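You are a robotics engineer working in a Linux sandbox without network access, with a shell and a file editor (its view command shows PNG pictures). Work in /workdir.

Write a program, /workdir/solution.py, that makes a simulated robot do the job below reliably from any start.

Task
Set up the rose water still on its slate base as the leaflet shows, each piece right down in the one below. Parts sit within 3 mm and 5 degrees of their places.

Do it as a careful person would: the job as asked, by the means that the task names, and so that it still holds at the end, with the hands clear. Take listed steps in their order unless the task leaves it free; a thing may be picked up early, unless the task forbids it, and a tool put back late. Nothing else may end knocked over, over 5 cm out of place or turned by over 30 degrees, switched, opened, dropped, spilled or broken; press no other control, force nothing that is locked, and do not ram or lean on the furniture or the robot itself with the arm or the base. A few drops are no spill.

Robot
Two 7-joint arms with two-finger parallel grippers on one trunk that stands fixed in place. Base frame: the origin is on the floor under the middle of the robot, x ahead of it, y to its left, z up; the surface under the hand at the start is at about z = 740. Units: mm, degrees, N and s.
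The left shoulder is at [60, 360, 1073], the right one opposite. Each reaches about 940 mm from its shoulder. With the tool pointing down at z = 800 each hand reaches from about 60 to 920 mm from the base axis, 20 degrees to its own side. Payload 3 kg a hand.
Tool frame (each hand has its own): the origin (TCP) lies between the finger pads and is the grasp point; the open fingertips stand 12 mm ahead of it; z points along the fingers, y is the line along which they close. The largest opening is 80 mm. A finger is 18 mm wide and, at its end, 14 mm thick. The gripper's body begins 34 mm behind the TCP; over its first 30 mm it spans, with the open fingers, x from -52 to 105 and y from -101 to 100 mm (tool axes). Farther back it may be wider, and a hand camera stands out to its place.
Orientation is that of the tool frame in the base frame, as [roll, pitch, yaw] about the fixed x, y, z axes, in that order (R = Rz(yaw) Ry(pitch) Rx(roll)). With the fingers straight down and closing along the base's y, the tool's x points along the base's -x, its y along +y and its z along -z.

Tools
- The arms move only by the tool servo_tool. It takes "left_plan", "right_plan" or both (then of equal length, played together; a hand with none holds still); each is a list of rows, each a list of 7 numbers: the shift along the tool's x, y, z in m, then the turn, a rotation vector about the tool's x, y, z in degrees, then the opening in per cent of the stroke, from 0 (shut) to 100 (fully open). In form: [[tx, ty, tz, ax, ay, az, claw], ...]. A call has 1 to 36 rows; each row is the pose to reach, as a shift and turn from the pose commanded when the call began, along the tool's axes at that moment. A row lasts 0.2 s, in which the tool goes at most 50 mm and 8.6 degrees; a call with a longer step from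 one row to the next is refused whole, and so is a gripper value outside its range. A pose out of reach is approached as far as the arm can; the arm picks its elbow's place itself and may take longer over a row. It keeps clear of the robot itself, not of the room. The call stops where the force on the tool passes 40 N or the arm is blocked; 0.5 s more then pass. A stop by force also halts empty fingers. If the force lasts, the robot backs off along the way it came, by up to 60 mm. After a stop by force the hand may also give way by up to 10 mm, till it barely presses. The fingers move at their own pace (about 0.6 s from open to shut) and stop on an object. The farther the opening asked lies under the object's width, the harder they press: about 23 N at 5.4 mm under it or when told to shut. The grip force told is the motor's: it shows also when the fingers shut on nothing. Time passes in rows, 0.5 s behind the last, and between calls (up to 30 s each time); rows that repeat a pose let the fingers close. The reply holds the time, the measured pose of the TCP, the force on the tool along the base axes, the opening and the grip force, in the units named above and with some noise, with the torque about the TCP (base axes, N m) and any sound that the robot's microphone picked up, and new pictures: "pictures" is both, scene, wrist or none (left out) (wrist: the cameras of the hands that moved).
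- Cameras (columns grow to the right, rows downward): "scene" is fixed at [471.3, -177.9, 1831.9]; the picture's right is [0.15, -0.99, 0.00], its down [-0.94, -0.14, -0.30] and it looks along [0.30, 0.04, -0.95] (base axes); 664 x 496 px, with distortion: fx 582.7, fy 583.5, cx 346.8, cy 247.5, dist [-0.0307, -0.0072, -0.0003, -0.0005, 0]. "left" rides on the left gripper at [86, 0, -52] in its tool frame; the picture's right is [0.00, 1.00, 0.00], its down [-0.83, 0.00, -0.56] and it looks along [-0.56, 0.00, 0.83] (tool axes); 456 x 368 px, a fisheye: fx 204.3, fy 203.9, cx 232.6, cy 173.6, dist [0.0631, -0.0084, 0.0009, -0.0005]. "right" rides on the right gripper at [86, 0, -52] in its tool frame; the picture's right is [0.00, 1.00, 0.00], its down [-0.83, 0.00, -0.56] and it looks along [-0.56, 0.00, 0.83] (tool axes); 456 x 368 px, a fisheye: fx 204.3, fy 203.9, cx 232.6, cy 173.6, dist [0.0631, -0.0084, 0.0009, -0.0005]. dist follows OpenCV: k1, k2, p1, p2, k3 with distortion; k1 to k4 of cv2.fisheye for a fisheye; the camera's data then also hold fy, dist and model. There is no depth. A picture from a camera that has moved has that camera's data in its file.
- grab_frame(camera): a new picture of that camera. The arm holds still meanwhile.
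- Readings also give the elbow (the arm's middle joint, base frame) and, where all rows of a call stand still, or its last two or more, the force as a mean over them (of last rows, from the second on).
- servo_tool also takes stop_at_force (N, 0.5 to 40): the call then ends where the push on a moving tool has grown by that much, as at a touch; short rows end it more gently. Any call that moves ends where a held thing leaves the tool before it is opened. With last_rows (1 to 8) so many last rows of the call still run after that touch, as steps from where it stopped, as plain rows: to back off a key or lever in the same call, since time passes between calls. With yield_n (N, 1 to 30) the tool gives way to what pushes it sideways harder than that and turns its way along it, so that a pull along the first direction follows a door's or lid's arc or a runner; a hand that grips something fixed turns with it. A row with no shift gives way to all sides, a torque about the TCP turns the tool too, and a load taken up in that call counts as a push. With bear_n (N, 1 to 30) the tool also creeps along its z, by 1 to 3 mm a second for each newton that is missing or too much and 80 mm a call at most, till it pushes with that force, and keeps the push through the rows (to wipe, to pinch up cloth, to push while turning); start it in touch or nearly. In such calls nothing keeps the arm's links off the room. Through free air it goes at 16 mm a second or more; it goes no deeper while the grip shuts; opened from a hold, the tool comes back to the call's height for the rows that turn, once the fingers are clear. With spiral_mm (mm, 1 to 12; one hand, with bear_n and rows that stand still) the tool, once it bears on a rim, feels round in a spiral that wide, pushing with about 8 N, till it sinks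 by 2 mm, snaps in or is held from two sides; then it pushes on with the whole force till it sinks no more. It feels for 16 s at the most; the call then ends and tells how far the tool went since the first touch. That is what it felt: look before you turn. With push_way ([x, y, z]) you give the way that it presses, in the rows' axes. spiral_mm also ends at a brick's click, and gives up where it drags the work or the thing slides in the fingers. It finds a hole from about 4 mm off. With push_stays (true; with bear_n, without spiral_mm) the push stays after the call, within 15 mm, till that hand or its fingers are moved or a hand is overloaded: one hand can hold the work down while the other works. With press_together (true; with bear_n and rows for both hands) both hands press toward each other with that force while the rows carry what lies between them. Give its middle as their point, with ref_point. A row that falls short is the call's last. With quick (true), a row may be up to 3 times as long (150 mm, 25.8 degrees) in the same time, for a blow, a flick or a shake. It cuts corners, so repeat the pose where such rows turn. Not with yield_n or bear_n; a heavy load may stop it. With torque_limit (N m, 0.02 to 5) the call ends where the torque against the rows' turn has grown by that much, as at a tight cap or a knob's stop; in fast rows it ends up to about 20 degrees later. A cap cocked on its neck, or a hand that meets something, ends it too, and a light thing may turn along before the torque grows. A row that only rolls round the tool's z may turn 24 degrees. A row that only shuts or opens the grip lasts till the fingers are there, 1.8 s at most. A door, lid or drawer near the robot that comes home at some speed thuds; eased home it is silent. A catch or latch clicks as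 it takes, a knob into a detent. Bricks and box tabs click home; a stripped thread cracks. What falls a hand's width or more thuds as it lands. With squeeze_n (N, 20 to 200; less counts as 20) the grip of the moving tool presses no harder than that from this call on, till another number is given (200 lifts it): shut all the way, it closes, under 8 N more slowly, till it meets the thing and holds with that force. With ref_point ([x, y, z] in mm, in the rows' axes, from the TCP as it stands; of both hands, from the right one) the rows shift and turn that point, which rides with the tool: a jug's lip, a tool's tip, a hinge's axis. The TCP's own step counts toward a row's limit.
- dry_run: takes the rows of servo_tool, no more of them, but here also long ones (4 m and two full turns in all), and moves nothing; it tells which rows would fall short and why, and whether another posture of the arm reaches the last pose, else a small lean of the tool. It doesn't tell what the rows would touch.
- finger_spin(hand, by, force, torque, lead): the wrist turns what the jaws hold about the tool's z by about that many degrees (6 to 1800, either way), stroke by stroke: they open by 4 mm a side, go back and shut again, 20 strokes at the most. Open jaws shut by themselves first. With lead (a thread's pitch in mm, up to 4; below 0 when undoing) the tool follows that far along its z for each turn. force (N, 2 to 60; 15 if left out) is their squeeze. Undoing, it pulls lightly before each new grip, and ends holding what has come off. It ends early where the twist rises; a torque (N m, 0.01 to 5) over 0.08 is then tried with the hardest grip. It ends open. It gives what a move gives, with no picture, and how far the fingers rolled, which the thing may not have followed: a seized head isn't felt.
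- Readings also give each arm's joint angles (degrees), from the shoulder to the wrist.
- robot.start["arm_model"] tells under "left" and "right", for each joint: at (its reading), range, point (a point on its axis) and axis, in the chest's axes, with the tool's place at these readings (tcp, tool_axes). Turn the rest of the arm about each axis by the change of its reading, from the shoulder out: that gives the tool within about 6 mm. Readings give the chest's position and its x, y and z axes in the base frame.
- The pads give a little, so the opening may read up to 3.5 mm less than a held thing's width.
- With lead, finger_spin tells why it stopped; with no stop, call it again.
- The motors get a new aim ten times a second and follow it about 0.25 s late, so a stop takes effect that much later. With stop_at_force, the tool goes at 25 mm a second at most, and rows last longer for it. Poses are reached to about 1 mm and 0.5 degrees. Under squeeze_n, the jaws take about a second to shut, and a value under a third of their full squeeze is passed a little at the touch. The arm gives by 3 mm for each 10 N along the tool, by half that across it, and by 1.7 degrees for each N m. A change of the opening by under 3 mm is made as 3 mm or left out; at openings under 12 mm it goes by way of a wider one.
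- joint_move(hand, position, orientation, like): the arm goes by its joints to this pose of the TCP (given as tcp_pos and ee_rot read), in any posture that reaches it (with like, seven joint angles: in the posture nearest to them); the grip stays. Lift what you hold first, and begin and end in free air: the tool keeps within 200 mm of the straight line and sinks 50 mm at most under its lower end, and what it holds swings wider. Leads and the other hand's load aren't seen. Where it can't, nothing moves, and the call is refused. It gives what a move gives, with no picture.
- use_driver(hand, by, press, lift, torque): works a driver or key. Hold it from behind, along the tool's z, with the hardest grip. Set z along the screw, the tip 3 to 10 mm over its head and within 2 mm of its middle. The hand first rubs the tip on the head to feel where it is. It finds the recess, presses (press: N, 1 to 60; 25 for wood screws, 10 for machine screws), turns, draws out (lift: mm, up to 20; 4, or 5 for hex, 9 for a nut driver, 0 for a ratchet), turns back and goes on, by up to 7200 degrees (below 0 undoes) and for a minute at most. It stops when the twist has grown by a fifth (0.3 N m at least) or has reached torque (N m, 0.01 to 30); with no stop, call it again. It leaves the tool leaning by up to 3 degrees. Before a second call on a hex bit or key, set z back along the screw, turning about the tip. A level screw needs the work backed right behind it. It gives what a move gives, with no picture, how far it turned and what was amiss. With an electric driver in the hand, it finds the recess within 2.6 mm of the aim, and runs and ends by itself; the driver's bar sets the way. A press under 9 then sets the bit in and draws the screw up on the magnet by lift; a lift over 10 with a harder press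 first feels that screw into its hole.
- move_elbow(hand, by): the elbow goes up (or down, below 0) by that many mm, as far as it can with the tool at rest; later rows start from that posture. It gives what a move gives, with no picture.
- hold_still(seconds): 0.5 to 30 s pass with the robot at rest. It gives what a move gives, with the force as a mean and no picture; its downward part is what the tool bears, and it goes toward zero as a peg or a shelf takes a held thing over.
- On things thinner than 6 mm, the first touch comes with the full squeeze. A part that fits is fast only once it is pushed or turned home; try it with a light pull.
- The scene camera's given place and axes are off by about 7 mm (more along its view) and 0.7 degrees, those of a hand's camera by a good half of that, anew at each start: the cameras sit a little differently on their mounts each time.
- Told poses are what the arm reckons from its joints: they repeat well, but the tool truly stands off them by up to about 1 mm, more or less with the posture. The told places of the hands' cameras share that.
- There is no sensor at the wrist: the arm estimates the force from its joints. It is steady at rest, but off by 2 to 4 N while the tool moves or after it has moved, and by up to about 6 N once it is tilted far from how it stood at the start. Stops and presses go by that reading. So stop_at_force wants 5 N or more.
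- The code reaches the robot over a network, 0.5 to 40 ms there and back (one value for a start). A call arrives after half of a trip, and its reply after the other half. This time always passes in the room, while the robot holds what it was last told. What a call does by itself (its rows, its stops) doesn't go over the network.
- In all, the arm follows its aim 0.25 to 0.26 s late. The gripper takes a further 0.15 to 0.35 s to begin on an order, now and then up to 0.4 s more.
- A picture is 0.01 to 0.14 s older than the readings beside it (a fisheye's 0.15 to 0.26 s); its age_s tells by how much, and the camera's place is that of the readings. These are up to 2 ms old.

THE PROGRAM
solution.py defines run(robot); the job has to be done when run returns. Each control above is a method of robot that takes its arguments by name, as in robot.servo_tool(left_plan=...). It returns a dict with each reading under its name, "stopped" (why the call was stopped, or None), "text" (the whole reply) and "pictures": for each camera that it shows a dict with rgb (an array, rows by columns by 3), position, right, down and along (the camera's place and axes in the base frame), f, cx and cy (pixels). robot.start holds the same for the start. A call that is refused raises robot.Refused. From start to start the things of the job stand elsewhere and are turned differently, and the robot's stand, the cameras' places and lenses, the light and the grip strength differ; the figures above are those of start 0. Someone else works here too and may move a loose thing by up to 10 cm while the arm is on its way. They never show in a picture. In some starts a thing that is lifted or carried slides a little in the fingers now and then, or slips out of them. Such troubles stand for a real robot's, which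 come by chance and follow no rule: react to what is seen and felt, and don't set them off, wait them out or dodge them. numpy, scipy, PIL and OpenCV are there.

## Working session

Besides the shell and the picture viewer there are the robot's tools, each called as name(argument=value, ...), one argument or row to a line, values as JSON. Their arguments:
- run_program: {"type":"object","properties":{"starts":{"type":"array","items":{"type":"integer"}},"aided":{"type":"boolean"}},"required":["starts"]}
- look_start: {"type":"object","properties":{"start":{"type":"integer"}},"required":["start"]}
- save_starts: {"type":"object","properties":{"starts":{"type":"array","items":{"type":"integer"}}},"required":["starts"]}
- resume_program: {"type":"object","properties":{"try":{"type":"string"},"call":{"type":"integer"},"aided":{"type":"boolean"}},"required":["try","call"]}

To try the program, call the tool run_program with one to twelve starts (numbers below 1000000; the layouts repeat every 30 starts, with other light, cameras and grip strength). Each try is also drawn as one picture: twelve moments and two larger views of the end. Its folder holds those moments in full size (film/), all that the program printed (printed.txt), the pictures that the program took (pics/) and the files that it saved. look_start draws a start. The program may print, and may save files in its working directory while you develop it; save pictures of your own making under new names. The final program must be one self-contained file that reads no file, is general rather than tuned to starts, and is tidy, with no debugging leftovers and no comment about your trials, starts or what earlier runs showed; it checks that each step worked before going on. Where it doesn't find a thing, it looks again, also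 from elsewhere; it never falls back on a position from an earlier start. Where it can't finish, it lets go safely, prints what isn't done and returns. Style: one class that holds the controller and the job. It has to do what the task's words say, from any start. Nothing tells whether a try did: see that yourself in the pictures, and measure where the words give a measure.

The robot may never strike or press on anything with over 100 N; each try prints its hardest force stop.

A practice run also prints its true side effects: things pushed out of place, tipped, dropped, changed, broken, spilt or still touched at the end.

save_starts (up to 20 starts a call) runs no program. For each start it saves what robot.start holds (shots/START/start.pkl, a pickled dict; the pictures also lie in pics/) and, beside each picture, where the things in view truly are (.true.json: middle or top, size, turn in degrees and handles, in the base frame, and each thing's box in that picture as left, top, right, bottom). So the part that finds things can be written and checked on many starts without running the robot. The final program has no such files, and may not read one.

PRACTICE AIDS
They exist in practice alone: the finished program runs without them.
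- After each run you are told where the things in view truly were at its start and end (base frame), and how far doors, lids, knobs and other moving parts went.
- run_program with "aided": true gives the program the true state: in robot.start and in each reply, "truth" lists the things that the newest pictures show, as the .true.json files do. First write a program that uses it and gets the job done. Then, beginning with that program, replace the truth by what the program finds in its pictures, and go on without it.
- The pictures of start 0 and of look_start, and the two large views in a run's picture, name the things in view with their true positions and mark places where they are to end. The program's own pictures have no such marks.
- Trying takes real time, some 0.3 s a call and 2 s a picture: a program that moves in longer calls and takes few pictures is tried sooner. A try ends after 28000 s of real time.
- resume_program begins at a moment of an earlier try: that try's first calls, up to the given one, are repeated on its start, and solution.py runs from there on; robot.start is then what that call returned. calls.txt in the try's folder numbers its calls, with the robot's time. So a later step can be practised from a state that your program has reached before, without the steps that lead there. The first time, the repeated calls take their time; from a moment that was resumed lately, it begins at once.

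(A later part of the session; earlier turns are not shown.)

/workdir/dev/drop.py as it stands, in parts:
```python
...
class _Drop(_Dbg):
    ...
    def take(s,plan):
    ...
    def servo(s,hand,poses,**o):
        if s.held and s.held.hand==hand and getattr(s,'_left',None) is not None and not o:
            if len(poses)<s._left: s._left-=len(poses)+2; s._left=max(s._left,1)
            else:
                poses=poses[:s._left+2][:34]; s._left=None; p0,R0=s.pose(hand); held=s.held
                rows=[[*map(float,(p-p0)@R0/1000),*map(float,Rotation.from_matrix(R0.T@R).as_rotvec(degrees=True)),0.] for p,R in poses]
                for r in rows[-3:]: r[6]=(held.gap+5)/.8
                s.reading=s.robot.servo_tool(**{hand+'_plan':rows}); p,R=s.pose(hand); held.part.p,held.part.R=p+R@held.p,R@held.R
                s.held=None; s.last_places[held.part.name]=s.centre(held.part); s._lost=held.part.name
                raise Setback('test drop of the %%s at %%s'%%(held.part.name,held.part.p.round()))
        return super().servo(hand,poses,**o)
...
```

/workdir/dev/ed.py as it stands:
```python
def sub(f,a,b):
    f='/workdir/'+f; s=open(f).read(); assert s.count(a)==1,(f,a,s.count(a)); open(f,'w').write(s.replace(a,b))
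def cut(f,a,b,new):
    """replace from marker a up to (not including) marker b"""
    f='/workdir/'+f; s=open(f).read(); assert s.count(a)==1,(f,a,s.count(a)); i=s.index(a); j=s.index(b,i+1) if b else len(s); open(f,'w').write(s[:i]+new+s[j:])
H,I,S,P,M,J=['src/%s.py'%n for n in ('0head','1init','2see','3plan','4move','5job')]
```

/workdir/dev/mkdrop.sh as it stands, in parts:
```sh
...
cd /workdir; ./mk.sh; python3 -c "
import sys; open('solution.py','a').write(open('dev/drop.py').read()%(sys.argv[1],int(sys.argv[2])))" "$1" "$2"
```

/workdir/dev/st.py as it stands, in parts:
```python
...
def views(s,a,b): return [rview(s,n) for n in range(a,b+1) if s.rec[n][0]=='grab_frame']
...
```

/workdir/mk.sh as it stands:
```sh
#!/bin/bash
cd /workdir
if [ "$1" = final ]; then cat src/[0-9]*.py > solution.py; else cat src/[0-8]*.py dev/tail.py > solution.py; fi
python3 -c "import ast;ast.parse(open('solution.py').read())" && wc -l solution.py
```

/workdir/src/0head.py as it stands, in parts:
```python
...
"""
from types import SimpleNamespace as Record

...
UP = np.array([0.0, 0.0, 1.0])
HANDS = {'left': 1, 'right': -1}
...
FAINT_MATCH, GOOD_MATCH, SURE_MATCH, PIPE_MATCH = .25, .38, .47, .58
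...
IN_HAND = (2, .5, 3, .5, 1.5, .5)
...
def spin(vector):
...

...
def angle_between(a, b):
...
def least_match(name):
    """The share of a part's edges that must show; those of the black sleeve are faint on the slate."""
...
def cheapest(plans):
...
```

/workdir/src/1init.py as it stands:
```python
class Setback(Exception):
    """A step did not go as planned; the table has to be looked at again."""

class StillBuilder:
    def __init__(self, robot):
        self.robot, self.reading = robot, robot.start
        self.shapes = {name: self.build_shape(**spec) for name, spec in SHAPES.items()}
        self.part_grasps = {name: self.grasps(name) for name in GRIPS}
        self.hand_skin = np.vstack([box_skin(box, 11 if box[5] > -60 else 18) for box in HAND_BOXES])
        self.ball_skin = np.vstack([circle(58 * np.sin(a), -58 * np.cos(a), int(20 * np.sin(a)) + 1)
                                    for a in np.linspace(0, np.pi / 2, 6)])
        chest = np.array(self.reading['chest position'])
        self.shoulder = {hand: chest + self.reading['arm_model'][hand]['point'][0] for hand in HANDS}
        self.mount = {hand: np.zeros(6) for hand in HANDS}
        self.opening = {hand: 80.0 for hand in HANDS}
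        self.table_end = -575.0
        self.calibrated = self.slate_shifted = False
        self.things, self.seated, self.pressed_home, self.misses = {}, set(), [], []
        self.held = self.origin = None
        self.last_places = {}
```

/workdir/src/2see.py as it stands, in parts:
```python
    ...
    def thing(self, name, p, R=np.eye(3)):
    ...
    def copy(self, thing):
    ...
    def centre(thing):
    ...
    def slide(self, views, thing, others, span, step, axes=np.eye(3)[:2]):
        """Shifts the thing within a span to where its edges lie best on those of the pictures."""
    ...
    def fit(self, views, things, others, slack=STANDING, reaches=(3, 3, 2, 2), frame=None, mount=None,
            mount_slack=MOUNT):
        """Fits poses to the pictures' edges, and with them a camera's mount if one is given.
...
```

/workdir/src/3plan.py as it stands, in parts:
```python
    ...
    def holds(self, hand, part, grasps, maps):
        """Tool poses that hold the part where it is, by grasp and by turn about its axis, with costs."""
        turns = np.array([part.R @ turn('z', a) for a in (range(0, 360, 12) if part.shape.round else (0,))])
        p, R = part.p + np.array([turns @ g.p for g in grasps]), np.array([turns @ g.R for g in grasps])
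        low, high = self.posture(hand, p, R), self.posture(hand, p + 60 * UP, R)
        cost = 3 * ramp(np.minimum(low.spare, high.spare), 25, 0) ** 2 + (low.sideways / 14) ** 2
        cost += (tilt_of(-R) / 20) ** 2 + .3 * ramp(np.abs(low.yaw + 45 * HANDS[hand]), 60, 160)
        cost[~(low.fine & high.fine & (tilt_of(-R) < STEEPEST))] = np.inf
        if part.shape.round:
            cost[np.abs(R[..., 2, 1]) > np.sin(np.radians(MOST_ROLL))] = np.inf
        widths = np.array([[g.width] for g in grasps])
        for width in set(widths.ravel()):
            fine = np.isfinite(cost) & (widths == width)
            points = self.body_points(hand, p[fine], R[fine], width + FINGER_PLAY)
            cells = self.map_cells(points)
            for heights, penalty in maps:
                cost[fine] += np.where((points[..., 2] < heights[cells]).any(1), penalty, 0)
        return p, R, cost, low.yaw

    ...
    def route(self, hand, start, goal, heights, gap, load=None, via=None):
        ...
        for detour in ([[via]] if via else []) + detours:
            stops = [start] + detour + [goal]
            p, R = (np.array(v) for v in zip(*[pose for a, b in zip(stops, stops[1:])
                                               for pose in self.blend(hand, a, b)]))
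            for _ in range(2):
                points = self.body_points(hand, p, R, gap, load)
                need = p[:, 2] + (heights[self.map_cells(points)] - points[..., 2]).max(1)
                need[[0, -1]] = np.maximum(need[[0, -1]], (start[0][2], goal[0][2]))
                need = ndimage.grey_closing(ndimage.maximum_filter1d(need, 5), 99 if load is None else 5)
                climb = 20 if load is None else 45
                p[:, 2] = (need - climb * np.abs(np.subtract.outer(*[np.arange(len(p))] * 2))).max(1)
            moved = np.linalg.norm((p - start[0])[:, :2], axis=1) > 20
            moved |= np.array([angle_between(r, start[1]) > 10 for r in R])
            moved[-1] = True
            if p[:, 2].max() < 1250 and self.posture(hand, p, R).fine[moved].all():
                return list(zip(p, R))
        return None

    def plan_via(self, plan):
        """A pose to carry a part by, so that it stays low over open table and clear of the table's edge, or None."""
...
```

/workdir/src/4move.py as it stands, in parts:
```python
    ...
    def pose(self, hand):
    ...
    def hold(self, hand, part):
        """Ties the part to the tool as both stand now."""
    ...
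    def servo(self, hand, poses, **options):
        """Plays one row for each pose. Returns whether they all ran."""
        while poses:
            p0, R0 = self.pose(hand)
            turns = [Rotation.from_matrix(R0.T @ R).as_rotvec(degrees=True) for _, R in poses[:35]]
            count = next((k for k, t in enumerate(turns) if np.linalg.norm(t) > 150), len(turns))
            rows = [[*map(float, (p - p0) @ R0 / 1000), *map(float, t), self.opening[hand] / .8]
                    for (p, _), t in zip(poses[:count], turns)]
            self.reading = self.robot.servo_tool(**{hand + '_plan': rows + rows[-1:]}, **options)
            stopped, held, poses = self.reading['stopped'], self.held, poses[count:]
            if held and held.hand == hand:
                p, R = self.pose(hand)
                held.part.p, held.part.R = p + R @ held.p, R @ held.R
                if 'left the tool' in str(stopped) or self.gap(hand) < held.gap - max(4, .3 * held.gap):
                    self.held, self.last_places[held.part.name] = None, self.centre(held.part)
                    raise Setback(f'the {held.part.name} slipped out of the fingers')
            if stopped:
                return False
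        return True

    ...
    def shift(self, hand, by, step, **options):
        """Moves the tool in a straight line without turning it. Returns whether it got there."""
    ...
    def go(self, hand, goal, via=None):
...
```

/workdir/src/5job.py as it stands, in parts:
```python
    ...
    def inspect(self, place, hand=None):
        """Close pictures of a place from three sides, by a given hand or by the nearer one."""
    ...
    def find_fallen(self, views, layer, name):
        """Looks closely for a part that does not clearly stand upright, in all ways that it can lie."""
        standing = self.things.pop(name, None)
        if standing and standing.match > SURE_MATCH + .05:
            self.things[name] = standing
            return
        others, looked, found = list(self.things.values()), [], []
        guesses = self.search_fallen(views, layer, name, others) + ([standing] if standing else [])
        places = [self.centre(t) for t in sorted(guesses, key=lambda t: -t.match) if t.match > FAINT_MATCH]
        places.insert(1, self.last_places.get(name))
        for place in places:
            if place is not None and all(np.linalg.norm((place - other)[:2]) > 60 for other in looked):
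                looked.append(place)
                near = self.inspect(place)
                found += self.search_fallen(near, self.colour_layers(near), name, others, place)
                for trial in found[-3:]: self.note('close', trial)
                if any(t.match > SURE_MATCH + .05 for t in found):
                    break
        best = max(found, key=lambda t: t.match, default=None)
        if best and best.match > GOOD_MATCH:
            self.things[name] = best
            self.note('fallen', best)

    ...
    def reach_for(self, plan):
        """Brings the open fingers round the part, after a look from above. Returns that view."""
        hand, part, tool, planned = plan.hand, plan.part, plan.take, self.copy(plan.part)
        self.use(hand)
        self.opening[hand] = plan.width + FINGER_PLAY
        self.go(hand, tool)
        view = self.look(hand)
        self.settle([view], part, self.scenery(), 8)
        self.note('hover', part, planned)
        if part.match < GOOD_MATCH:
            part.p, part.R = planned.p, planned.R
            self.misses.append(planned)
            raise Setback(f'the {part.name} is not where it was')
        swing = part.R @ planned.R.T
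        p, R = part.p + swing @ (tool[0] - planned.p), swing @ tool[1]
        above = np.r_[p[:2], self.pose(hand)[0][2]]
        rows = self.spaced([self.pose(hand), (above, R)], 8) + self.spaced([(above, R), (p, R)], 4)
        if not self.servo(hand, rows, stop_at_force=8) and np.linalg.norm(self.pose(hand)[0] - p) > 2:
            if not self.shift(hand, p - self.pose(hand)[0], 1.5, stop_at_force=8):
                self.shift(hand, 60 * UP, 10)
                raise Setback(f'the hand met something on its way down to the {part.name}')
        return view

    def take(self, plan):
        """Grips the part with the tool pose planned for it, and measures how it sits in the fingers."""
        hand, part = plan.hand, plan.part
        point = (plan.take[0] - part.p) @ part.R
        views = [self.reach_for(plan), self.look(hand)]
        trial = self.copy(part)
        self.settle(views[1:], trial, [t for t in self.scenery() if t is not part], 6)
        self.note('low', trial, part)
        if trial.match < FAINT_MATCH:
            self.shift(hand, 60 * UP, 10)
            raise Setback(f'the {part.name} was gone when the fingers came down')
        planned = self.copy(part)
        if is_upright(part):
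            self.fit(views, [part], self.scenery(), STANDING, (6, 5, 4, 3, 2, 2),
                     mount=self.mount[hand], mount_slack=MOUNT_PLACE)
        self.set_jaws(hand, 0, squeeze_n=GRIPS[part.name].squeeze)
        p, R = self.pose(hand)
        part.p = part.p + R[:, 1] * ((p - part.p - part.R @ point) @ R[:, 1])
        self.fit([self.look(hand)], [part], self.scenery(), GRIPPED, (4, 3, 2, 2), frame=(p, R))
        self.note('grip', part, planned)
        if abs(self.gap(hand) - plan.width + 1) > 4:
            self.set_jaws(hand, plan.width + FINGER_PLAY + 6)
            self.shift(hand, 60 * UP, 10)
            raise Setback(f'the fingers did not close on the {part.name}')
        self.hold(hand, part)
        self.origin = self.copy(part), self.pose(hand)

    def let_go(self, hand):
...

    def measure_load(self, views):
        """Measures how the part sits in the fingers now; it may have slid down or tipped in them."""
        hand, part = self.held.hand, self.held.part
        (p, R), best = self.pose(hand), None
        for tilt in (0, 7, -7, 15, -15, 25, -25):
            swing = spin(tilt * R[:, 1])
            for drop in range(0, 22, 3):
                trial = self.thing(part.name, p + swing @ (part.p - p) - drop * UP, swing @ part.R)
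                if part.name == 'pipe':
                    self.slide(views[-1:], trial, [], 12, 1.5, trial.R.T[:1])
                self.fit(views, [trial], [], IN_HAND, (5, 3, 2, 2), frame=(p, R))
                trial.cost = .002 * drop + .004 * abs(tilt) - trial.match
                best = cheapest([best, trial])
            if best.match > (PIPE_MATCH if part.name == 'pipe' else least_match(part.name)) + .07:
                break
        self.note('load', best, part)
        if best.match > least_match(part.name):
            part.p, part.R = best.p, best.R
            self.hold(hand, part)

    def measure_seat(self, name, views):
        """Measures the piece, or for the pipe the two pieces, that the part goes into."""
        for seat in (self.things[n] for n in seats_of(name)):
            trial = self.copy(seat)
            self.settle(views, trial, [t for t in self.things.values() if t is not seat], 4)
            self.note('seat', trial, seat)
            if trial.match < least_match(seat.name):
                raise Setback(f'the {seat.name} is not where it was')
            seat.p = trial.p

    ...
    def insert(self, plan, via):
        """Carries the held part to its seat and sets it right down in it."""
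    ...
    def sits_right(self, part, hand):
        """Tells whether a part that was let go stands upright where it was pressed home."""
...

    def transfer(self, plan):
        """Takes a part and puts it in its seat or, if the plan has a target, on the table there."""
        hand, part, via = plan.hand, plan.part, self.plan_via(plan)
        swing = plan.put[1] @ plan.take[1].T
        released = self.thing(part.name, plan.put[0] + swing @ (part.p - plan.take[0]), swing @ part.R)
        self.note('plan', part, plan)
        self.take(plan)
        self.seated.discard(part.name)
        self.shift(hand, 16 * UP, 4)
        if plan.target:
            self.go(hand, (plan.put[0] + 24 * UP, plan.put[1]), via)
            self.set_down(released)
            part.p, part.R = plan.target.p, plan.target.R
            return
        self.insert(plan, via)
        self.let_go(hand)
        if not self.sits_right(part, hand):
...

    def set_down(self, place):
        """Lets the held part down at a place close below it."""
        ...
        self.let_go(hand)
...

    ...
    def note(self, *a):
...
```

```bash
cd /workdir/dev; grep -v " there " ../runs/020_start20/log.txt | cut -c1-135 | sed -n '11,200p' | grep -v "found  " | head -120
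```

```text
 26/11   37s tea li plan   [589.7 119.8 740.0] right lean 0 cost 0.8 yaw 48->48 
 29/12   59s tea li hover  d[-5.6 -1.2 -0.0] r[0.0 -0.0 0.0] m0.87 n82
 33/13   78s tea li low    d[-1.4 -1.7 -0.0] r[0.0 -0.0 0.0] m0.69 n82
 35/14   80s tea li grip   d[-0.5 -0.5 0.0] r[0.0 0.0 0.0] m0.33 n48 at[583.6 118.1 740.0] gap 79.9 36.7 F 0 18
 40/16   86s tea li load   d[-0.1 -0.0 -0.4] r[0.0 -0.0 -0.0] m0.35 n49
 40/16   86s small  seat   d[-5.9 -2.4 -0.0] r[0.0 0.0 0.0] m0.85 n193
 42/16   91s tea li press  d[0.4 0.3 5.8] r[-0.1 0.1 0.0] m0.33 n48
 44/17   93s tea li load   d[-1.7 -2.0 -15.0] r[-5.3 4.7 0.0] m0.42 n71
 44/17   93s small  seat   d[0.1 0.1 0.0] r[0.0 -0.0 -0.0] m0.91 n135
 46/17   99s tea li press  d[-0.3 -0.3 -6.1] r[-0.1 -0.0 0.0] m0.33 n48 NOSTOP
 46/17   99s !! the tea light met no seat
 48/18  102s tea li load   d[-3.2 -3.5 -3.5] r[-5.2 4.7 -0.0] m0.16 n79
 72/26  138s tea li plan   [583.7 117.7 740.0] right lean 0 cost 0.7 yaw 48->48 
 74/27  148s tea li hover  d[-4.6 2.8 -0.0] r[-0.0 0.0 0.0] m0.87 n82
 78/28  168s tea li low    d[-0.8 -1.1 0.0] r[0.0 -0.0 -0.0] m0.72 n82
 80/29  170s tea li grip   d[-0.2 -0.4 0.0] r[0.0 -0.0 -0.0] m0.33 n46 at[578.9 120.1 740.0] gap 79.9 36.4 F 0 18
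 87/32  178s tea li load   d[-2.6 -2.8 -22.6] r[-5.4 4.9 0.0] m0.40 n80
 87/32  178s small  seat   d[-0.0 0.5 0.0] r[0.0 0.0 0.0] m0.75 n200
 89/32  184s tea li press  d[-0.3 0.2 -5.9] r[-0.4 0.2 0.0] m0.33 n46 NOSTOP
 89/32  184s !! the tea light met no seat
 91/33  187s tea li load   d[-3.1 -3.4 1.6] r[-5.1 4.6 -0.0] m0.16 n82
114/41  222s tea li plan   [578.1 120.7 740.0] right lean 0 cost 0.8 yaw 36->48 
116/42  232s tea li hover  d[-4.5 6.3 -0.0] r[0.0 -0.0 -0.0] m0.87 n82
120/43  251s tea li low    d[-1.1 -1.5 0.0] r[0.0 -0.0 -0.0] m0.74 n82
122/44  253s tea li grip   d[-0.7 0.0 0.0] r[0.0 0.0 0.0] m0.31 n47 at[572.9 127.1 740.0] gap 79.9 36.7 F 0 18
129/47  262s tea li load   d[-2.0 -2.1 -22.0] r[-5.2 4.7 0.0] m0.44 n81
129/47  262s small  seat   d[0.2 0.0 0.0] r[-0.0 0.0 0.0] m0.74 n199
131/47  268s tea li press  d[-0.2 0.5 -6.3] r[-0.2 0.1 0.0] m0.31 n47 NOSTOP
131/47  268s !! the tea light met no seat
133/48  271s tea li load   d[0.0 0.0 -3.0] r[-0.0 0.0 0.0] m0.13 n82
157/56  307s tea li plan   [572.4 127.3 740.0] left lean -6 cost 1.3 yaw -120->-120 
160/57  320s tea li hover  d[3.3 3.2 -0.0] r[-0.0 0.0 0.0] m0.88 n82
164/58  340s tea li low    d[0.6 -3.1 0.0] r[-0.0 0.0 0.0] m0.79 n82
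166/59  342s tea li grip   d[-0.7 -1.4 -0.0] r[-0.0 -0.0 -0.0] m0.62 n53 at[575.1 129.1 740.0] gap 36.7 79.6 F 18 0
171/61  348s tea li load   d[-0.3 -1.0 -1.2] r[-0.4 0.2 0.0] m0.85 n58
171/61  348s small  seat   d[1.6 1.9 -0.0] r[0.0 0.0 0.0] m0.42 n162
173/61  354s tea li press  d[0.6 -0.6 4.5] r[-0.3 0.2 0.0] m0.62 n53
175/62  355s tea li load   d[0.1 -0.1 -0.2] r[-0.1 0.1 0.0] m0.90 n58
175/62  355s small  seat   d[4.8 -3.1 0.0] r[0.0 0.0 -0.0] m0.88 n127
177/62  360s tea li press  d[-0.7 -0.4 1.5] r[0.3 0.1 -0.0] m0.62 n53
178/62  362s tea li press2 d[-0.0 -0.9 -1.5] r[0.1 -0.1 0.0] m0.62 n53 NOSTOP
181/63  366s tea li placed d[0.6 0.6 -0.7] r[0.2 -0.0 0.0] m0.92 n59 at[754.6 -2.9 755.3]
181/63  366s stove  plan   [595.6 213.3 740.0] right lean 6 cost 0.2 yaw 48->48 
188/64  387s stove  hover  d[-6.9 0.0 -0.0] r[0.0 0.0 -0.0] m0.74 n241
192/65  406s stove  low    d[0.5 -3.0 -0.0] r[0.0 -0.0 -0.0] m0.70 n119
194/66  407s stove  grip   d[0.8 -0.1 0.0] r[-0.0 -0.0 0.0] m0.24 n101 at[589.5 213.2 740.0] gap 51.3 58.1 F 0 30
198/67  414s !! test drop of the stove sleeve at [746.   3. 794.]
203/68  424s !! truth stove sleeve [724.0, 26.0, 786.0] tilt 18
228/78  461s stove  close  [728.1 22.9 766.4] m0.66 axis [-11.6 11.0 55.0]
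228/78  461s stove  fallen [728.1 22.9 766.4] m0.66 axis [-11.6 11.0 55.0]
228/78  461s stove  plan   [728.1 22.9 766.4] left lean 15 cost 1.8 yaw -109->-132 
232/79  477s stove  hover  d[0.1 1.0 -0.2] r[-0.0 -0.8 0.2] m0.66 n239
236/79  496s !! the hand met something on its way down to the stove sleeve
256/87  522s stove  plan   [728.3 24.0 766.2] left lean 16 cost 1.8 yaw -108->-132 
260/88  537s stove  hover  d[0.9 -1.3 -0.1] r[-0.5 -0.2 -0.1] m0.62 n240
264/88  556s !! the hand met something on its way down to the stove sleeve
284/96  582s stove  plan   [729.2 22.6 766.1] left lean 16 cost 1.8 yaw -109->-132 
288/97  597s stove  hover  d[0.7 -0.6 -0.1] r[-0.2 -0.1 -0.0] m0.61 n239
292/98  618s stove  low    d[7.2 0.6 0.4] r[0.1 -0.8 0.2] m0.39 n125
294/99  620s stove  grip   d[0.5 -0.2 0.2] r[-0.0 -0.0 0.0] m0.33 n105 at[730.4 21.8 766.2] gap 58.5 79.9 F 30 0
299/101  626s stove  load   d[-0.1 -0.6 -2.6] r[0.3 -0.2 0.0] m0.61 n115
299/101  626s small  seat   d[-0.8 0.4 -0.0] r[0.0 0.0 -0.0] m0.90 n115
301/101  632s stove  press  d[0.5 -0.0 -1.1] r[0.6 -0.5 0.0] m0.33 n105
304/102  635s stove  placed d[0.8 0.6 -0.4] r[1.4 -0.7 0.0] m0.65 n203 at[754.1 -2.5 755.6]
304/102  635s boiler plan   [657.7 335.2 740.0] left lean 0 cost 0.1 yaw -60->-60 
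306/103  639s boiler hover  d[0.8 0.6 -0.0] r[-0.0 0.0 -0.0] m0.71 n213
308/104  643s boiler low    d[1.2 -2.6 -0.0] r[-0.0 0.0 -0.0] m0.64 n226
310/105  645s boiler grip   d[-0.0 -1.7 -0.0] r[0.0 -0.0 0.0] m0.35 n173 at[658.5 334.2 740.0] gap 58.1 79.9 F 38 0
312/105  649s !! test drop of the boiler at [643. 222. 769.]
316/106  658s !! truth copper boiler [640.0, 256.0, 786.0] tilt 0
334/113  677s boiler plan   [640.0 257.9 740.0] left lean 0 cost 0.1 yaw -60->-60 
337/114  690s boiler hover  d[-1.1 -1.5 -0.0] r[-0.0 0.0 -0.0] m0.61 n202
340/115  705s boiler low    d[3.2 -0.5 0.0] r[-0.0 0.0 -0.0] m0.61 n226
342/116  707s boiler grip   d[1.8 -0.5 -0.0] r[0.0 -0.0 0.0] m0.50 n190 at[640.7 256.0 740.0] gap 58.8 79.9 F 38 0
347/118  715s boiler load   d[0.1 0.6 0.4] r[0.4 0.1 0.0] m0.53 n190
347/118  715s stove  seat   d[1.4 1.2 -0.0] r[0.0 0.0 -0.0] m0.68 n220
349/118  721s boiler press  d[-0.2 0.4 0.7] r[0.5 0.1 -0.0] m0.50 n190
352/119  724s boiler placed d[0.2 0.8 0.7] r[0.5 0.3 -0.0] m0.71 n213 at[755.5 -1.1 793.7]
352/119  724s petal  plan   [824.2 245.3 740.0] left lean 6 cost 0.2 yaw -36->-36 
354/120  727s petal  hover  d[2.4 -0.2 -0.0] r[-0.0 -0.0 -0.0] m0.77 n305
357/121  737s petal  low    d[2.2 -0.5 0.0] r[0.0 0.0 -0.0] m0.62 n235
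359/122  738s petal  grip   d[0.2 -0.7 0.0] r[-0.0 0.0 -0.0] m0.46 n199 at[826.8 244.5 740.0] gap 56.8 79.9 F 30 0
366/125  749s petal  load   d[0.4 -0.2 -0.1] r[0.1 0.0 0.0] m0.46 n205
366/125  749s boiler seat   d[0.6 0.7 -0.0] r[-0.0 0.0 0.0] m0.68 n501
368/125  756s petal  press  d[-0.2 -0.3 -0.1] r[0.1 0.1 -0.0] m0.46 n199
371/126  759s petal  placed d[1.2 0.4 -0.8] r[-0.8 -0.2 0.0] m0.74 n292 at[756.8 -0.3 874.2]
371/126  759s onion  plan   [818.7 366.7 740.0] left lean 6 cost 0.2 yaw -12->-12 
373/127  762s onion  hover  d[0.8 2.4 -0.0] r[0.0 -0.0 -0.0] m0.74 n163
376/128  773s onion  low    d[3.2 6.8 -0.0] r[0.0 -0.0 -0.0] m0.16 n162
377/128  775s !! the onion head was gone when the fingers came down
396/136  799s onion  plan   [803.2 318.4 740.0] left lean 6 cost 0.2 yaw -12->-12 
399/137  810s onion  hover  d[0.7 0.7 -0.0] r[-0.0 -0.0 -0.0] m0.84 n184
403/138  828s onion  low    d[2.6 0.6 0.0] r[-0.0 0.0 -0.0] m0.74 n182
405/139  829s onion  grip   d[1.7 -0.2 -0.0] r[0.0 -0.0 0.0] m0.30 n141 at[805.6 318.9 740.0] gap 16.7 79.9 F 28 0
412/142  841s onion  load   d[-7.0 1.6 1.0] r[1.5 6.8 0.0] m0.39 n145
412/142  841s petal  seat   d[-0.1 2.4 -0.0] r[-0.0 -0.0 0.0] m0.60 n643
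414/142  848s onion  press  d[-0.3 -1.0 1.1] r[0.0 -0.2 0.0] m0.30 n141
417/143  852s onion  placed d[0.5 -0.3 -0.5] r[-0.3 0.3 0.0] m0.68 n163 at[755.9 1.0 920.5]
417/143  852s bottle plan   [624.4 -38.8 740.0] left lean 0 cost 0.2 yaw -24->-60 
419/144  854s bottle hover  d[3.9 -3.7 0.0] r[-0.0 0.0 -0.0] m0.75 n192
422/145  867s bottle low    d[2.0 2.4 -0.0] r[-0.0 0.0 -0.0] m0.75 n160
424/146  869s bottle grip   d[-0.1 0.3 -0.0] r[-0.0 0.0 -0.0] m0.34 n124 at[628.2 -42.2 740.0] gap 53.0 79.9 F 31 0
431/149  878s bottle load   d[1.2 -0.7 -1.0] r[0.2 -0.2 -0.0] m0.55 n135
431/149  878s large  seat   d[1.4 0.8 -0.0] r[0.0 0.0 -0.0] m0.70 n315
433/149  885s bottle press  d[0.0 -0.5 -1.4] r[0.4 -0.2 0.0] m0.34 n124
436/150  888s bottle placed d[0.8 -0.5 -0.2] r[-0.1 0.2 0.0] m0.74 n192 at[752.1 119.7 755.8]
436/150  888s coil c plan   [910.7 -138.9 740.0] right lean 30 cost 12.0 yaw 12->-18 
438/150  900s !! the right hand found no way
457/158  920s coil c plan   [910.7 -138.9 740.0] right lean 30 cost 12.0 yaw 12->-18 
457/158  920s !! the right hand found no way
477/166  949s coil c plan   [910.7 -138.9 740.0] right lean 30 cost 12.0 yaw 12->-18 
477/166  949s !! the right hand found no way
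496/174  975s coil c plan   [910.7 -138.9 740.0] right lean 30 cost 12.0 yaw 12->-18 
496/174  975s !! the right hand found no way
516/182 1002s coil c plan   [910.7 -138.9 740.0] right lean 30 cost 12.0 yaw 12->-18 
516/182 1002s !! the right hand found no way
536/190 1030s coil c plan   [910.7 -138.9 740.0] right lean 30 cost 12.0 yaw 12->-18 
536/190 1030s !! the right hand found no way
cpu 122 {'left': [4.24, 0.78, -1.18, 0.39, -0.59, -0.12], 'right': [-0.28, 0.96, -0.19, -0.19, 0.32, -0.6]}
```

```bash
cd /workdir/dev; python3 - <<'E'
from ed import *
sub(P,'''                need = ndimage.grey_closing(ndimage.maximum_filter1d(need, 5), 99 if load is None else 5)
''','''                need = ndimage.maximum_filter1d(need, 5)
                need = ndimage.grey_closing(np.pad(need, 99), 99 if load is None else 5)[99:-99]
''')
E
python3 sm.py 020 21 | tail -42 | cut -c1-130; python3 sm.py 020 22 | tail -32| cut -c1-130
```

```text
244/89  467s pipe   press  d[-0.1 0.0 -6.3] r[-0.1 0.3 -0.1] m0.33 n80 NOSTOP
246/91  467s pipe   load   d[-3.2 -11.0 0.6] r[-14.3 1.7 -4.1] m0.46 n340
249/93  470s pipe   load   d[-2.6 -17.4 2.7] r[-6.3 0.7 -1.8] m0.41 n350
251/93  480s pipe   press  d[0.5 -0.2 -6.0] r[0.1 0.3 0.1] m0.33 n80 NOSTOP
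253/95  480s pipe   load   d[0.4 -6.3 -3.1] r[0.3 -0.1 0.1] m0.37 n360
256/97  483s pipe   load   d[-0.1 -12.6 -5.8] r[0.0 0.0 0.0] m0.37 n358
258/97  492s pipe   press  d[0.1 -0.2 -6.4] r[0.1 0.3 0.0] m0.33 n80 NOSTOP
260/99  492s pipe   load   d[-0.2 -3.6 -2.4] r[0.4 0.0 0.0] m0.38 n357
263/101  495s pipe   load   d[0.0 -4.4 -0.3] r[0.0 0.0 -0.1] m0.37 n354
265/101  504s pipe   press  d[0.4 0.4 -5.7] r[0.2 0.3 0.1] m0.33 n80 NOSTOP
267/103  504s pipe   load   d[0.4 -5.9 -3.4] r[0.2 -0.0 0.0] m0.37 n360
270/105  507s pipe   load   d[0.5 -6.0 -22.0] r[-0.1 -0.1 0.1] m0.39 n383
272/105  517s pipe   press  d[-0.0 -0.0 -6.1] r[0.1 0.2 0.2] m0.33 n80 NOSTOP
274/107  517s pipe   load   d[1.3 -0.5 -2.3] r[6.2 -0.7 1.8] m0.41 n376
277/109  520s pipe   load   d[2.2 7.7 -7.8] r[6.4 -0.7 1.8] m0.41 n395
279/109  530s pipe   press  d[-0.4 -0.0 -6.3] r[-0.1 -0.4 -0.1] m0.33 n80 NOSTOP
281/111  530s pipe   load   d[-0.0 -7.4 -2.3] r[0.5 -0.0 0.1] m0.41 n362
284/113  533s pipe   load   d[0.6 -7.1 -5.7] r[-0.3 -0.1 0.0] m0.41 n367
286/113  542s pipe   press  d[-0.1 0.7 -5.9] r[-0.1 -0.1 0.0] m0.33 n80 NOSTOP
288/115  542s pipe   load   d[0.4 -3.2 -1.1] r[0.4 -0.0 0.0] m0.37 n365
291/117  546s pipe   load   d[0.2 -2.6 -0.1] r[-0.3 -0.0 -0.1] m0.37 n366
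293/117  554s pipe   press  d[0.4 0.3 -5.7] r[-0.3 0.4 0.1] m0.33 n80 NOSTOP
295/119  554s pipe   load   d[0.7 -4.4 -2.5] r[0.4 -0.2 0.1] m0.38 n363
298/121  558s pipe   load   d[0.1 -4.7 0.0] r[0.3 0.0 0.1] m0.37 n364
300/121  566s pipe   press  d[-0.3 0.2 -6.1] r[-0.3 0.4 0.1] m0.33 n80 NOSTOP
302/123  566s pipe   load   d[0.7 -6.5 -3.2] r[0.4 -0.1 0.2] m0.39 n363
305/125  570s pipe   load   d[0.9 -8.0 -5.7] r[-0.6 -0.2 -0.0] m0.40 n354
307/125  579s pipe   press  d[0.9 0.0 -5.6] r[0.3 -0.1 0.2] m0.33 n80 NOSTOP
309/127  579s pipe   load   d[0.3 -7.3 -3.4] r[0.4 0.0 0.1] m0.37 n347
310/127  582s !! the pipe did not go into its seat
313/127  586s !! the right hand found no way
339/135  632s !! not found: pipe
359/143  658s !! not found: pipe
379/151  683s !! not found: pipe
399/159  707s !! not found: pipe
418/167  730s !! not found: pipe
438/175  755s !! not found: pipe
459/184  784s pipe   hover  d[-8.4 -8.3 0.0] r[-0.0 -0.0 -2.3] m0.31 n178
459/184  784s !! the pipe is not where it was
479/192  808s !! not found: pipe
498/200  833s !! not found: pipe
518/208  859s !! not found: pipe
== 22
 37/14   74s tea li press  d[1.6 -0.6 2.4] r[0.0 -0.2 0.0] m0.57 n55
 38/14   76s tea li press2 d[1.7 -0.5 2.0] r[-0.2 -0.6 0.0] m0.57 n55
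 80/30  146s petal  hover  d[-3.1 -1.7 -0.0] r[-0.0 -0.0 -0.0] m0.71 n300
 83/31  155s petal  low    d[-4.2 -1.2 -0.0] r[-0.0 -0.0 -0.0] m0.17 n157
 84/31  157s !! the petal column was gone when the fingers came down
115/42  212s !! test drop of the petal column at [667. 266. 762.]
119/43  220s !! truth petal column [635.0, 270.0, 768.0] tilt 0
166/60  305s !! test drop of the onion head at [735.   1. 833.]
172/61  316s !! truth onion head [722.0, 5.0, 798.0] tilt 0
196/71  353s onion  close  [723.7 3.9 773.8] m0.66 axis [-2.6 0.5 57.2]
196/71  353s onion  fallen [723.7 3.9 773.8] m0.66 axis [-2.6 0.5 57.2]
199/72  362s onion  hover  d[3.3 1.1 -0.4] r[0.0 0.3 -0.0] m0.82 n139
204/74  378s onion  grip   d[0.2 0.5 0.0] r[0.0 -0.0 0.0] m0.21 n154 at[727.2 5.4 773.4] gap 16.4 79.9 F 31 0
211/77  387s onion  load   d[-0.2 -0.9 -4.9] r[-0.3 0.4 -0.0] m0.64 n171
219/79  405s bottle hover  d[0.9 4.2 -0.0] r[-0.0 -0.0 0.0] m0.55 n186
234/84  438s bottle press  d[0.9 0.8 7.2] r[0.2 0.1 -0.0] m0.43 n133
235/84  441s bottle press2 d[-0.8 -0.2 -1.1] r[0.2 0.1 -0.0] m0.43 n133 NOSTOP
240/86  448s coil c hover  d[-1.2 3.6 -0.0] r[0.0 0.0 0.0] m0.63 n249
246/88  459s !! test drop of the coil cooler at [731. -56. 821.]
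252/89  470s !! truth coil cooler [957.0, -199.0, 767.0] tilt 90
```

```bash
cd /workdir/dev; grep -n "pipe" ../runs/020_start21/log.txt | head -24 | cut -c1-140; python3 sm.py 020 23 | head -60 | grep -v "load\|press" | cut -c1-130; tail -1 ../runs/020_start2?/log.txt
```

```text
7: 20/ 8   27s pipe   found  [801.2 -218.0 752.0] m0.65 axis [-0.0 -0.0 57.3]
49:102/37  184s pipe   there  d[0.4 -0.3 0.0] r[0.0 -0.0 -0.7] m0.60 n575
81:177/62  331s pipe   there  d[1.6 -0.5 0.0] r[-0.0 0.0 -1.3] m0.59 n575
104:214/75  406s pipe   plan   [801.2 -218.0 752.0] right lean 19 cost 2.8 yaw 49->83 
105:216/76  409s pipe   hover  d[-0.1 -0.8 -0.0] r[0.0 0.0 -0.3] m0.64 n172
106:219/77  418s pipe   low    d[-1.1 -1.1 0.0] r[-0.0 0.0 -0.2] m0.68 n131
107:221/78  419s pipe   grip   d[0.2 -0.2 0.1] r[-0.0 0.0 0.0] m0.33 n80 at[801.3 -219.0 752.1] gap 79.6 7.3 F 0 24
111:228/81  433s pipe   load   d[-0.5 -1.4 1.7] r[-0.2 0.1 -0.1] m0.55 n327
112:230/81  442s pipe   press  d[0.4 0.5 1.3] r[-0.3 0.1 -0.1] m0.33 n80
114:232/83  442s pipe   load   d[-1.1 -4.1 -20.1] r[-6.3 0.7 -1.8] m0.50 n373
118:235/85  445s pipe   load   d[1.1 -1.2 -3.1] r[6.5 -0.8 2.0] m0.46 n377
119:237/85  454s pipe   press  d[0.3 0.4 -6.2] r[-0.0 0.1 0.0] m0.33 n80 NOSTOP
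121:239/87  454s pipe   load   d[-0.2 -4.4 -2.5] r[0.6 0.0 0.1] m0.47 n382
125:242/89  458s pipe   load   d[-0.9 10.8 0.8] r[-0.7 0.2 -0.3] m0.44 n346
126:244/89  467s pipe   press  d[-0.1 0.0 -6.3] r[-0.1 0.3 -0.1] m0.33 n80 NOSTOP
128:246/91  467s pipe   load   d[-3.2 -11.0 0.6] r[-14.3 1.7 -4.1] m0.46 n340
132:249/93  470s pipe   load   d[-2.6 -17.4 2.7] r[-6.3 0.7 -1.8] m0.41 n350
133:251/93  480s pipe   press  d[0.5 -0.2 -6.0] r[0.1 0.3 0.1] m0.33 n80 NOSTOP
135:253/95  480s pipe   load   d[0.4 -6.3 -3.1] r[0.3 -0.1 0.1] m0.37 n360
139:256/97  483s pipe   load   d[-0.1 -12.6 -5.8] r[0.0 0.0 0.0] m0.37 n358
140:258/97  492s pipe   press  d[0.1 -0.2 -6.4] r[0.1 0.3 0.0] m0.33 n80 NOSTOP
142:260/99  492s pipe   load   d[-0.2 -3.6 -2.4] r[0.4 0.0 0.0] m0.38 n357
146:263/101  495s pipe   load   d[0.0 -4.4 -0.3] r[0.0 0.0 -0.1] m0.37 n354
147:265/101  504s pipe   press  d[0.4 0.4 -5.7] r[0.2 0.3 0.1] m0.33 n80 NOSTOP
== 23
 29/12   49s tea li hover  d[-3.3 6.0 -0.0] r[-0.0 0.0 -0.0] m0.88 n82
 42/17   79s small  seat   d[-1.1 3.7 -0.0] r[-0.0 0.0 -0.0] m0.39 n339
 46/18   87s small  seat   d[-1.0 6.3 0.0] r[-0.0 0.0 -0.0] m0.70 n215
 60/22  123s stove  grip   d[-0.7 0.6 0.0] r[-0.0 0.0 -0.0] m0.29 n107 at[668.6 288.2 740.0] gap 57.6 51.3 F 27 0
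 62/22  126s !! test drop of the stove sleeve at [669. 288. 801.]
 68/23  136s !! truth stove sleeve [681.0, 287.0, 762.0] tilt 0
 93/33  183s stove  grip   d[-0.6 -0.9 0.0] r[0.0 0.0 0.0] m0.29 n108 at[684.4 279.6 740.0] gap 57.6 80.1 F 27 0
100/36  193s small  seat   d[0.5 -7.5 -0.0] r[-0.0 -0.0 0.0] m0.65 n181
147/47  266s !! the stove sleeve did not go into its seat
176/57  314s stove  hover  d[-3.4 -5.7 -0.0] r[-0.0 0.0 0.0] m0.59 n240
182/59  335s stove  grip   d[-1.0 0.3 0.0] r[0.0 -0.0 -0.0] m0.22 n114 at[680.0 273.6 740.0] gap 58.3 80.1 F 27 0tail: option used in invalid context -- 1
```

View /workdir/runs/020_start21/film.png

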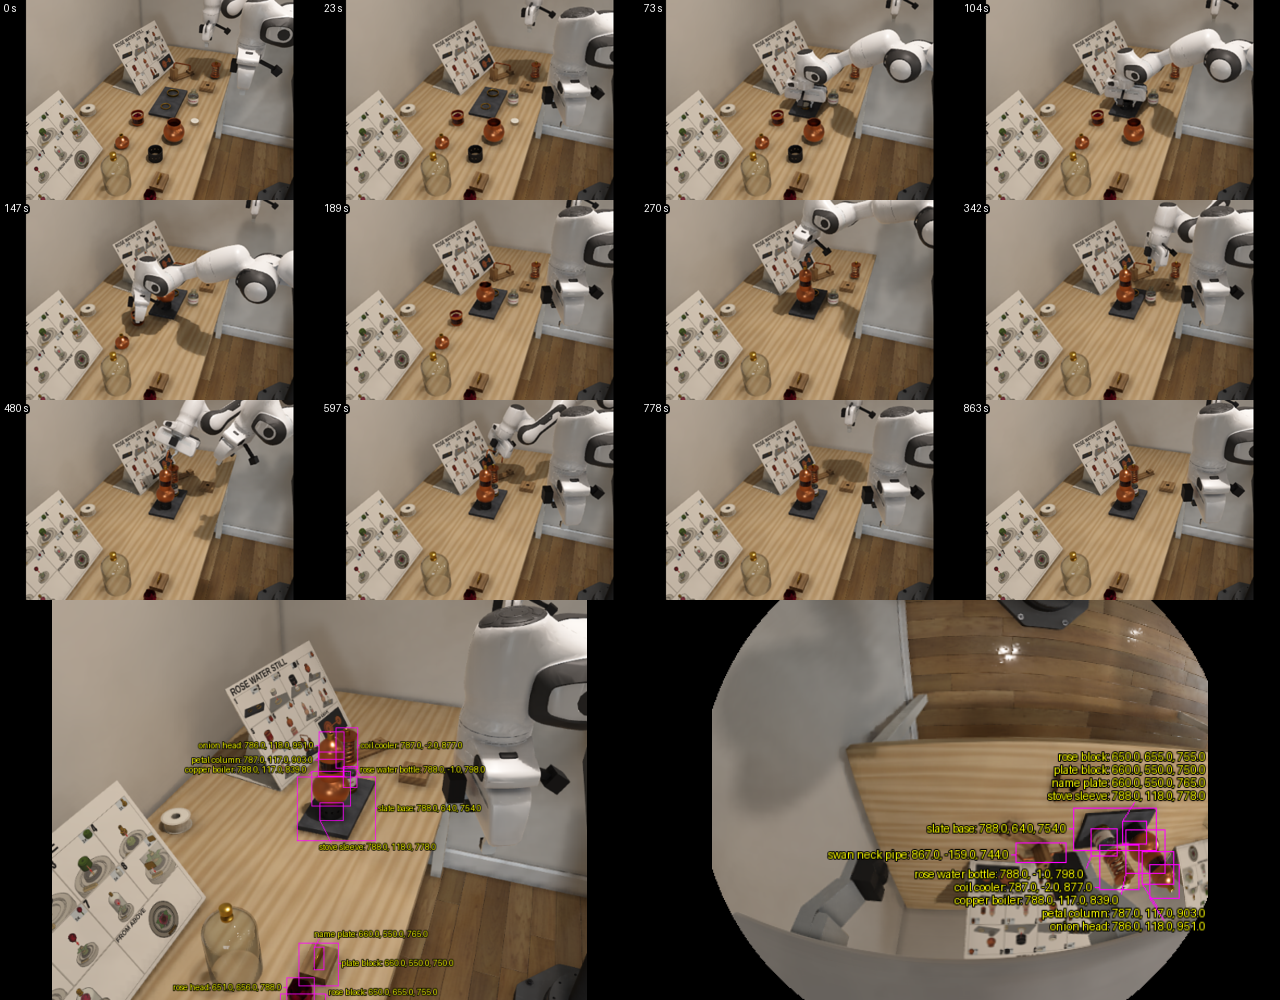

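```bash
cd /workdir/dev; python3 - <<'E'
from ed import *
cut(J,"    def measure_load","    def measure_seat",'''    def measure_load(self, views):
        """Measures how the part sits in the fingers now; it may have slid down or tipped in them."""
        hand, part = self.held.hand, self.held.part
        (p, R), (taken, (p0, R0)) = self.pose(hand), self.origin
        gripped = self.thing(part.name, p + R @ R0.T @ (taken.p - p0), R @ R0.T @ taken.R)
        least, best = PIPE_MATCH - .1 if part.name == 'pipe' else least_match(part.name), None
        for tilt in (0, 7, -7, 15, -15, 25, -25):
            swing = spin(tilt * R[:, 1])
            trials = [self.thing(part.name, p + swing @ (gripped.p - p) - drop * UP, swing @ gripped.R)
                      for drop in range(0, 25, 3)]
            for trial in trials if part.name == 'pipe' else ():
                self.slide(views[-1:], trial, [], 12, 1.5, trial.R.T[:1])
            for trial in trials + [self.copy(part)] * (tilt == 0):
                self.fit(views, [trial], [], IN_HAND, (5, 3, 2, 2), frame=(p, R))
                change = min(np.linalg.norm(self.centre(trial) - self.centre(t)) + angle_between(trial.R, t.R)
                             for t in (gripped, part))
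                trial.cost = .004 * change - trial.match
                best = cheapest([best, trial])
            if -best.cost > least + .12:
                break
        self.note('load', best, part)
        if -best.cost > least - .02:
            part.p, part.R = best.p, best.R
            self.hold(hand, part)

''')
sub(P,'''        widths = np.array([[g.width] for g in grasps])
''','''        for p0, R0 in self.failed_holds[hand]:
            cost += 6 * ((np.linalg.norm(p - p0, axis=-1) < 30) & ((R * R0).sum((-2, -1)) > 2.8))
        widths = np.array([[g.width] for g in grasps])
''')
sub(I,"        self.last_places = {}","        self.last_places, self.failed_holds = {}, {hand: [] for hand in HANDS}")
cut(J,"    def transfer","    def set_down",'''    @contextmanager
    def trying(self, hand, tool):
        """Makes later plans shun a hold with which the enclosed steps fail."""
        try:
            yield
        except Moved:
            raise
        except Setback:
            self.failed_holds[hand].append(tool)
            raise

    def transfer(self, plan):
        """Takes a part and puts it in its seat or, if the plan has a target, on the table there."""
        hand, part, via = plan.hand, plan.part, self.plan_via(plan)
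        swing = plan.put[1] @ plan.take[1].T
        released = self.thing(part.name, plan.put[0] + swing @ (part.p - plan.take[0]), swing @ part.R)
        self.note('plan', part, plan)
        with self.trying(hand, plan.take):
            self.take(plan)
            self.seated.discard(part.name)
            self.shift(hand, 16 * UP, 4)
        with self.trying(hand, plan.put):
            if plan.target:
                self.go(hand, (plan.put[0] + 24 * UP, plan.put[1]), via)
                self.set_down(released)
                part.p, part.R = plan.target.p, plan.target.R
                return
            self.insert(plan, via)
        self.let_go(hand)
        if not self.sits_right(part, hand):
            del self.things[part.name]
            self.last_places[part.name] = self.centre(part)
            raise Setback(f'the {part.name} does not sit right')
        self.seated.add(part.name)

''')
sub(H,'''class StillBuilder:''','''class Moved(Setback):
    """A thing has left its place or the fingers."""


class StillBuilder:''') if 'class StillBuilder:' in open('/workdir/'+H).read() else sub(I,'''class StillBuilder:''','''class Moved(Setback):
    """A thing has left its place or the fingers."""


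class StillBuilder:''')
sub(H,"from types import","from contextlib import contextmanager\nfrom types import")
sub(M,"raise Setback(f'the {held.part.name} slipped","raise Moved(f'the {held.part.name} slipped")
sub(J,"raise Setback(f'the {part.name} is not where it was')","raise Moved(f'the {part.name} is not where it was')")
sub(J,"raise Setback(f'the {part.name} was gone","raise Moved(f'the {part.name} was gone")
sub(J,"raise Setback(f'the {seat.name} is not where","raise Moved(f'the {seat.name} is not where")
sub('dev/drop.py',"raise Setback('test","raise Moved('test")
sub(J,'''                near = self.inspect(place)
''','''                near = self.inspect(place) or views
''')
E
cd ..; ./mk.sh
```

```text
1739 solution.py
```

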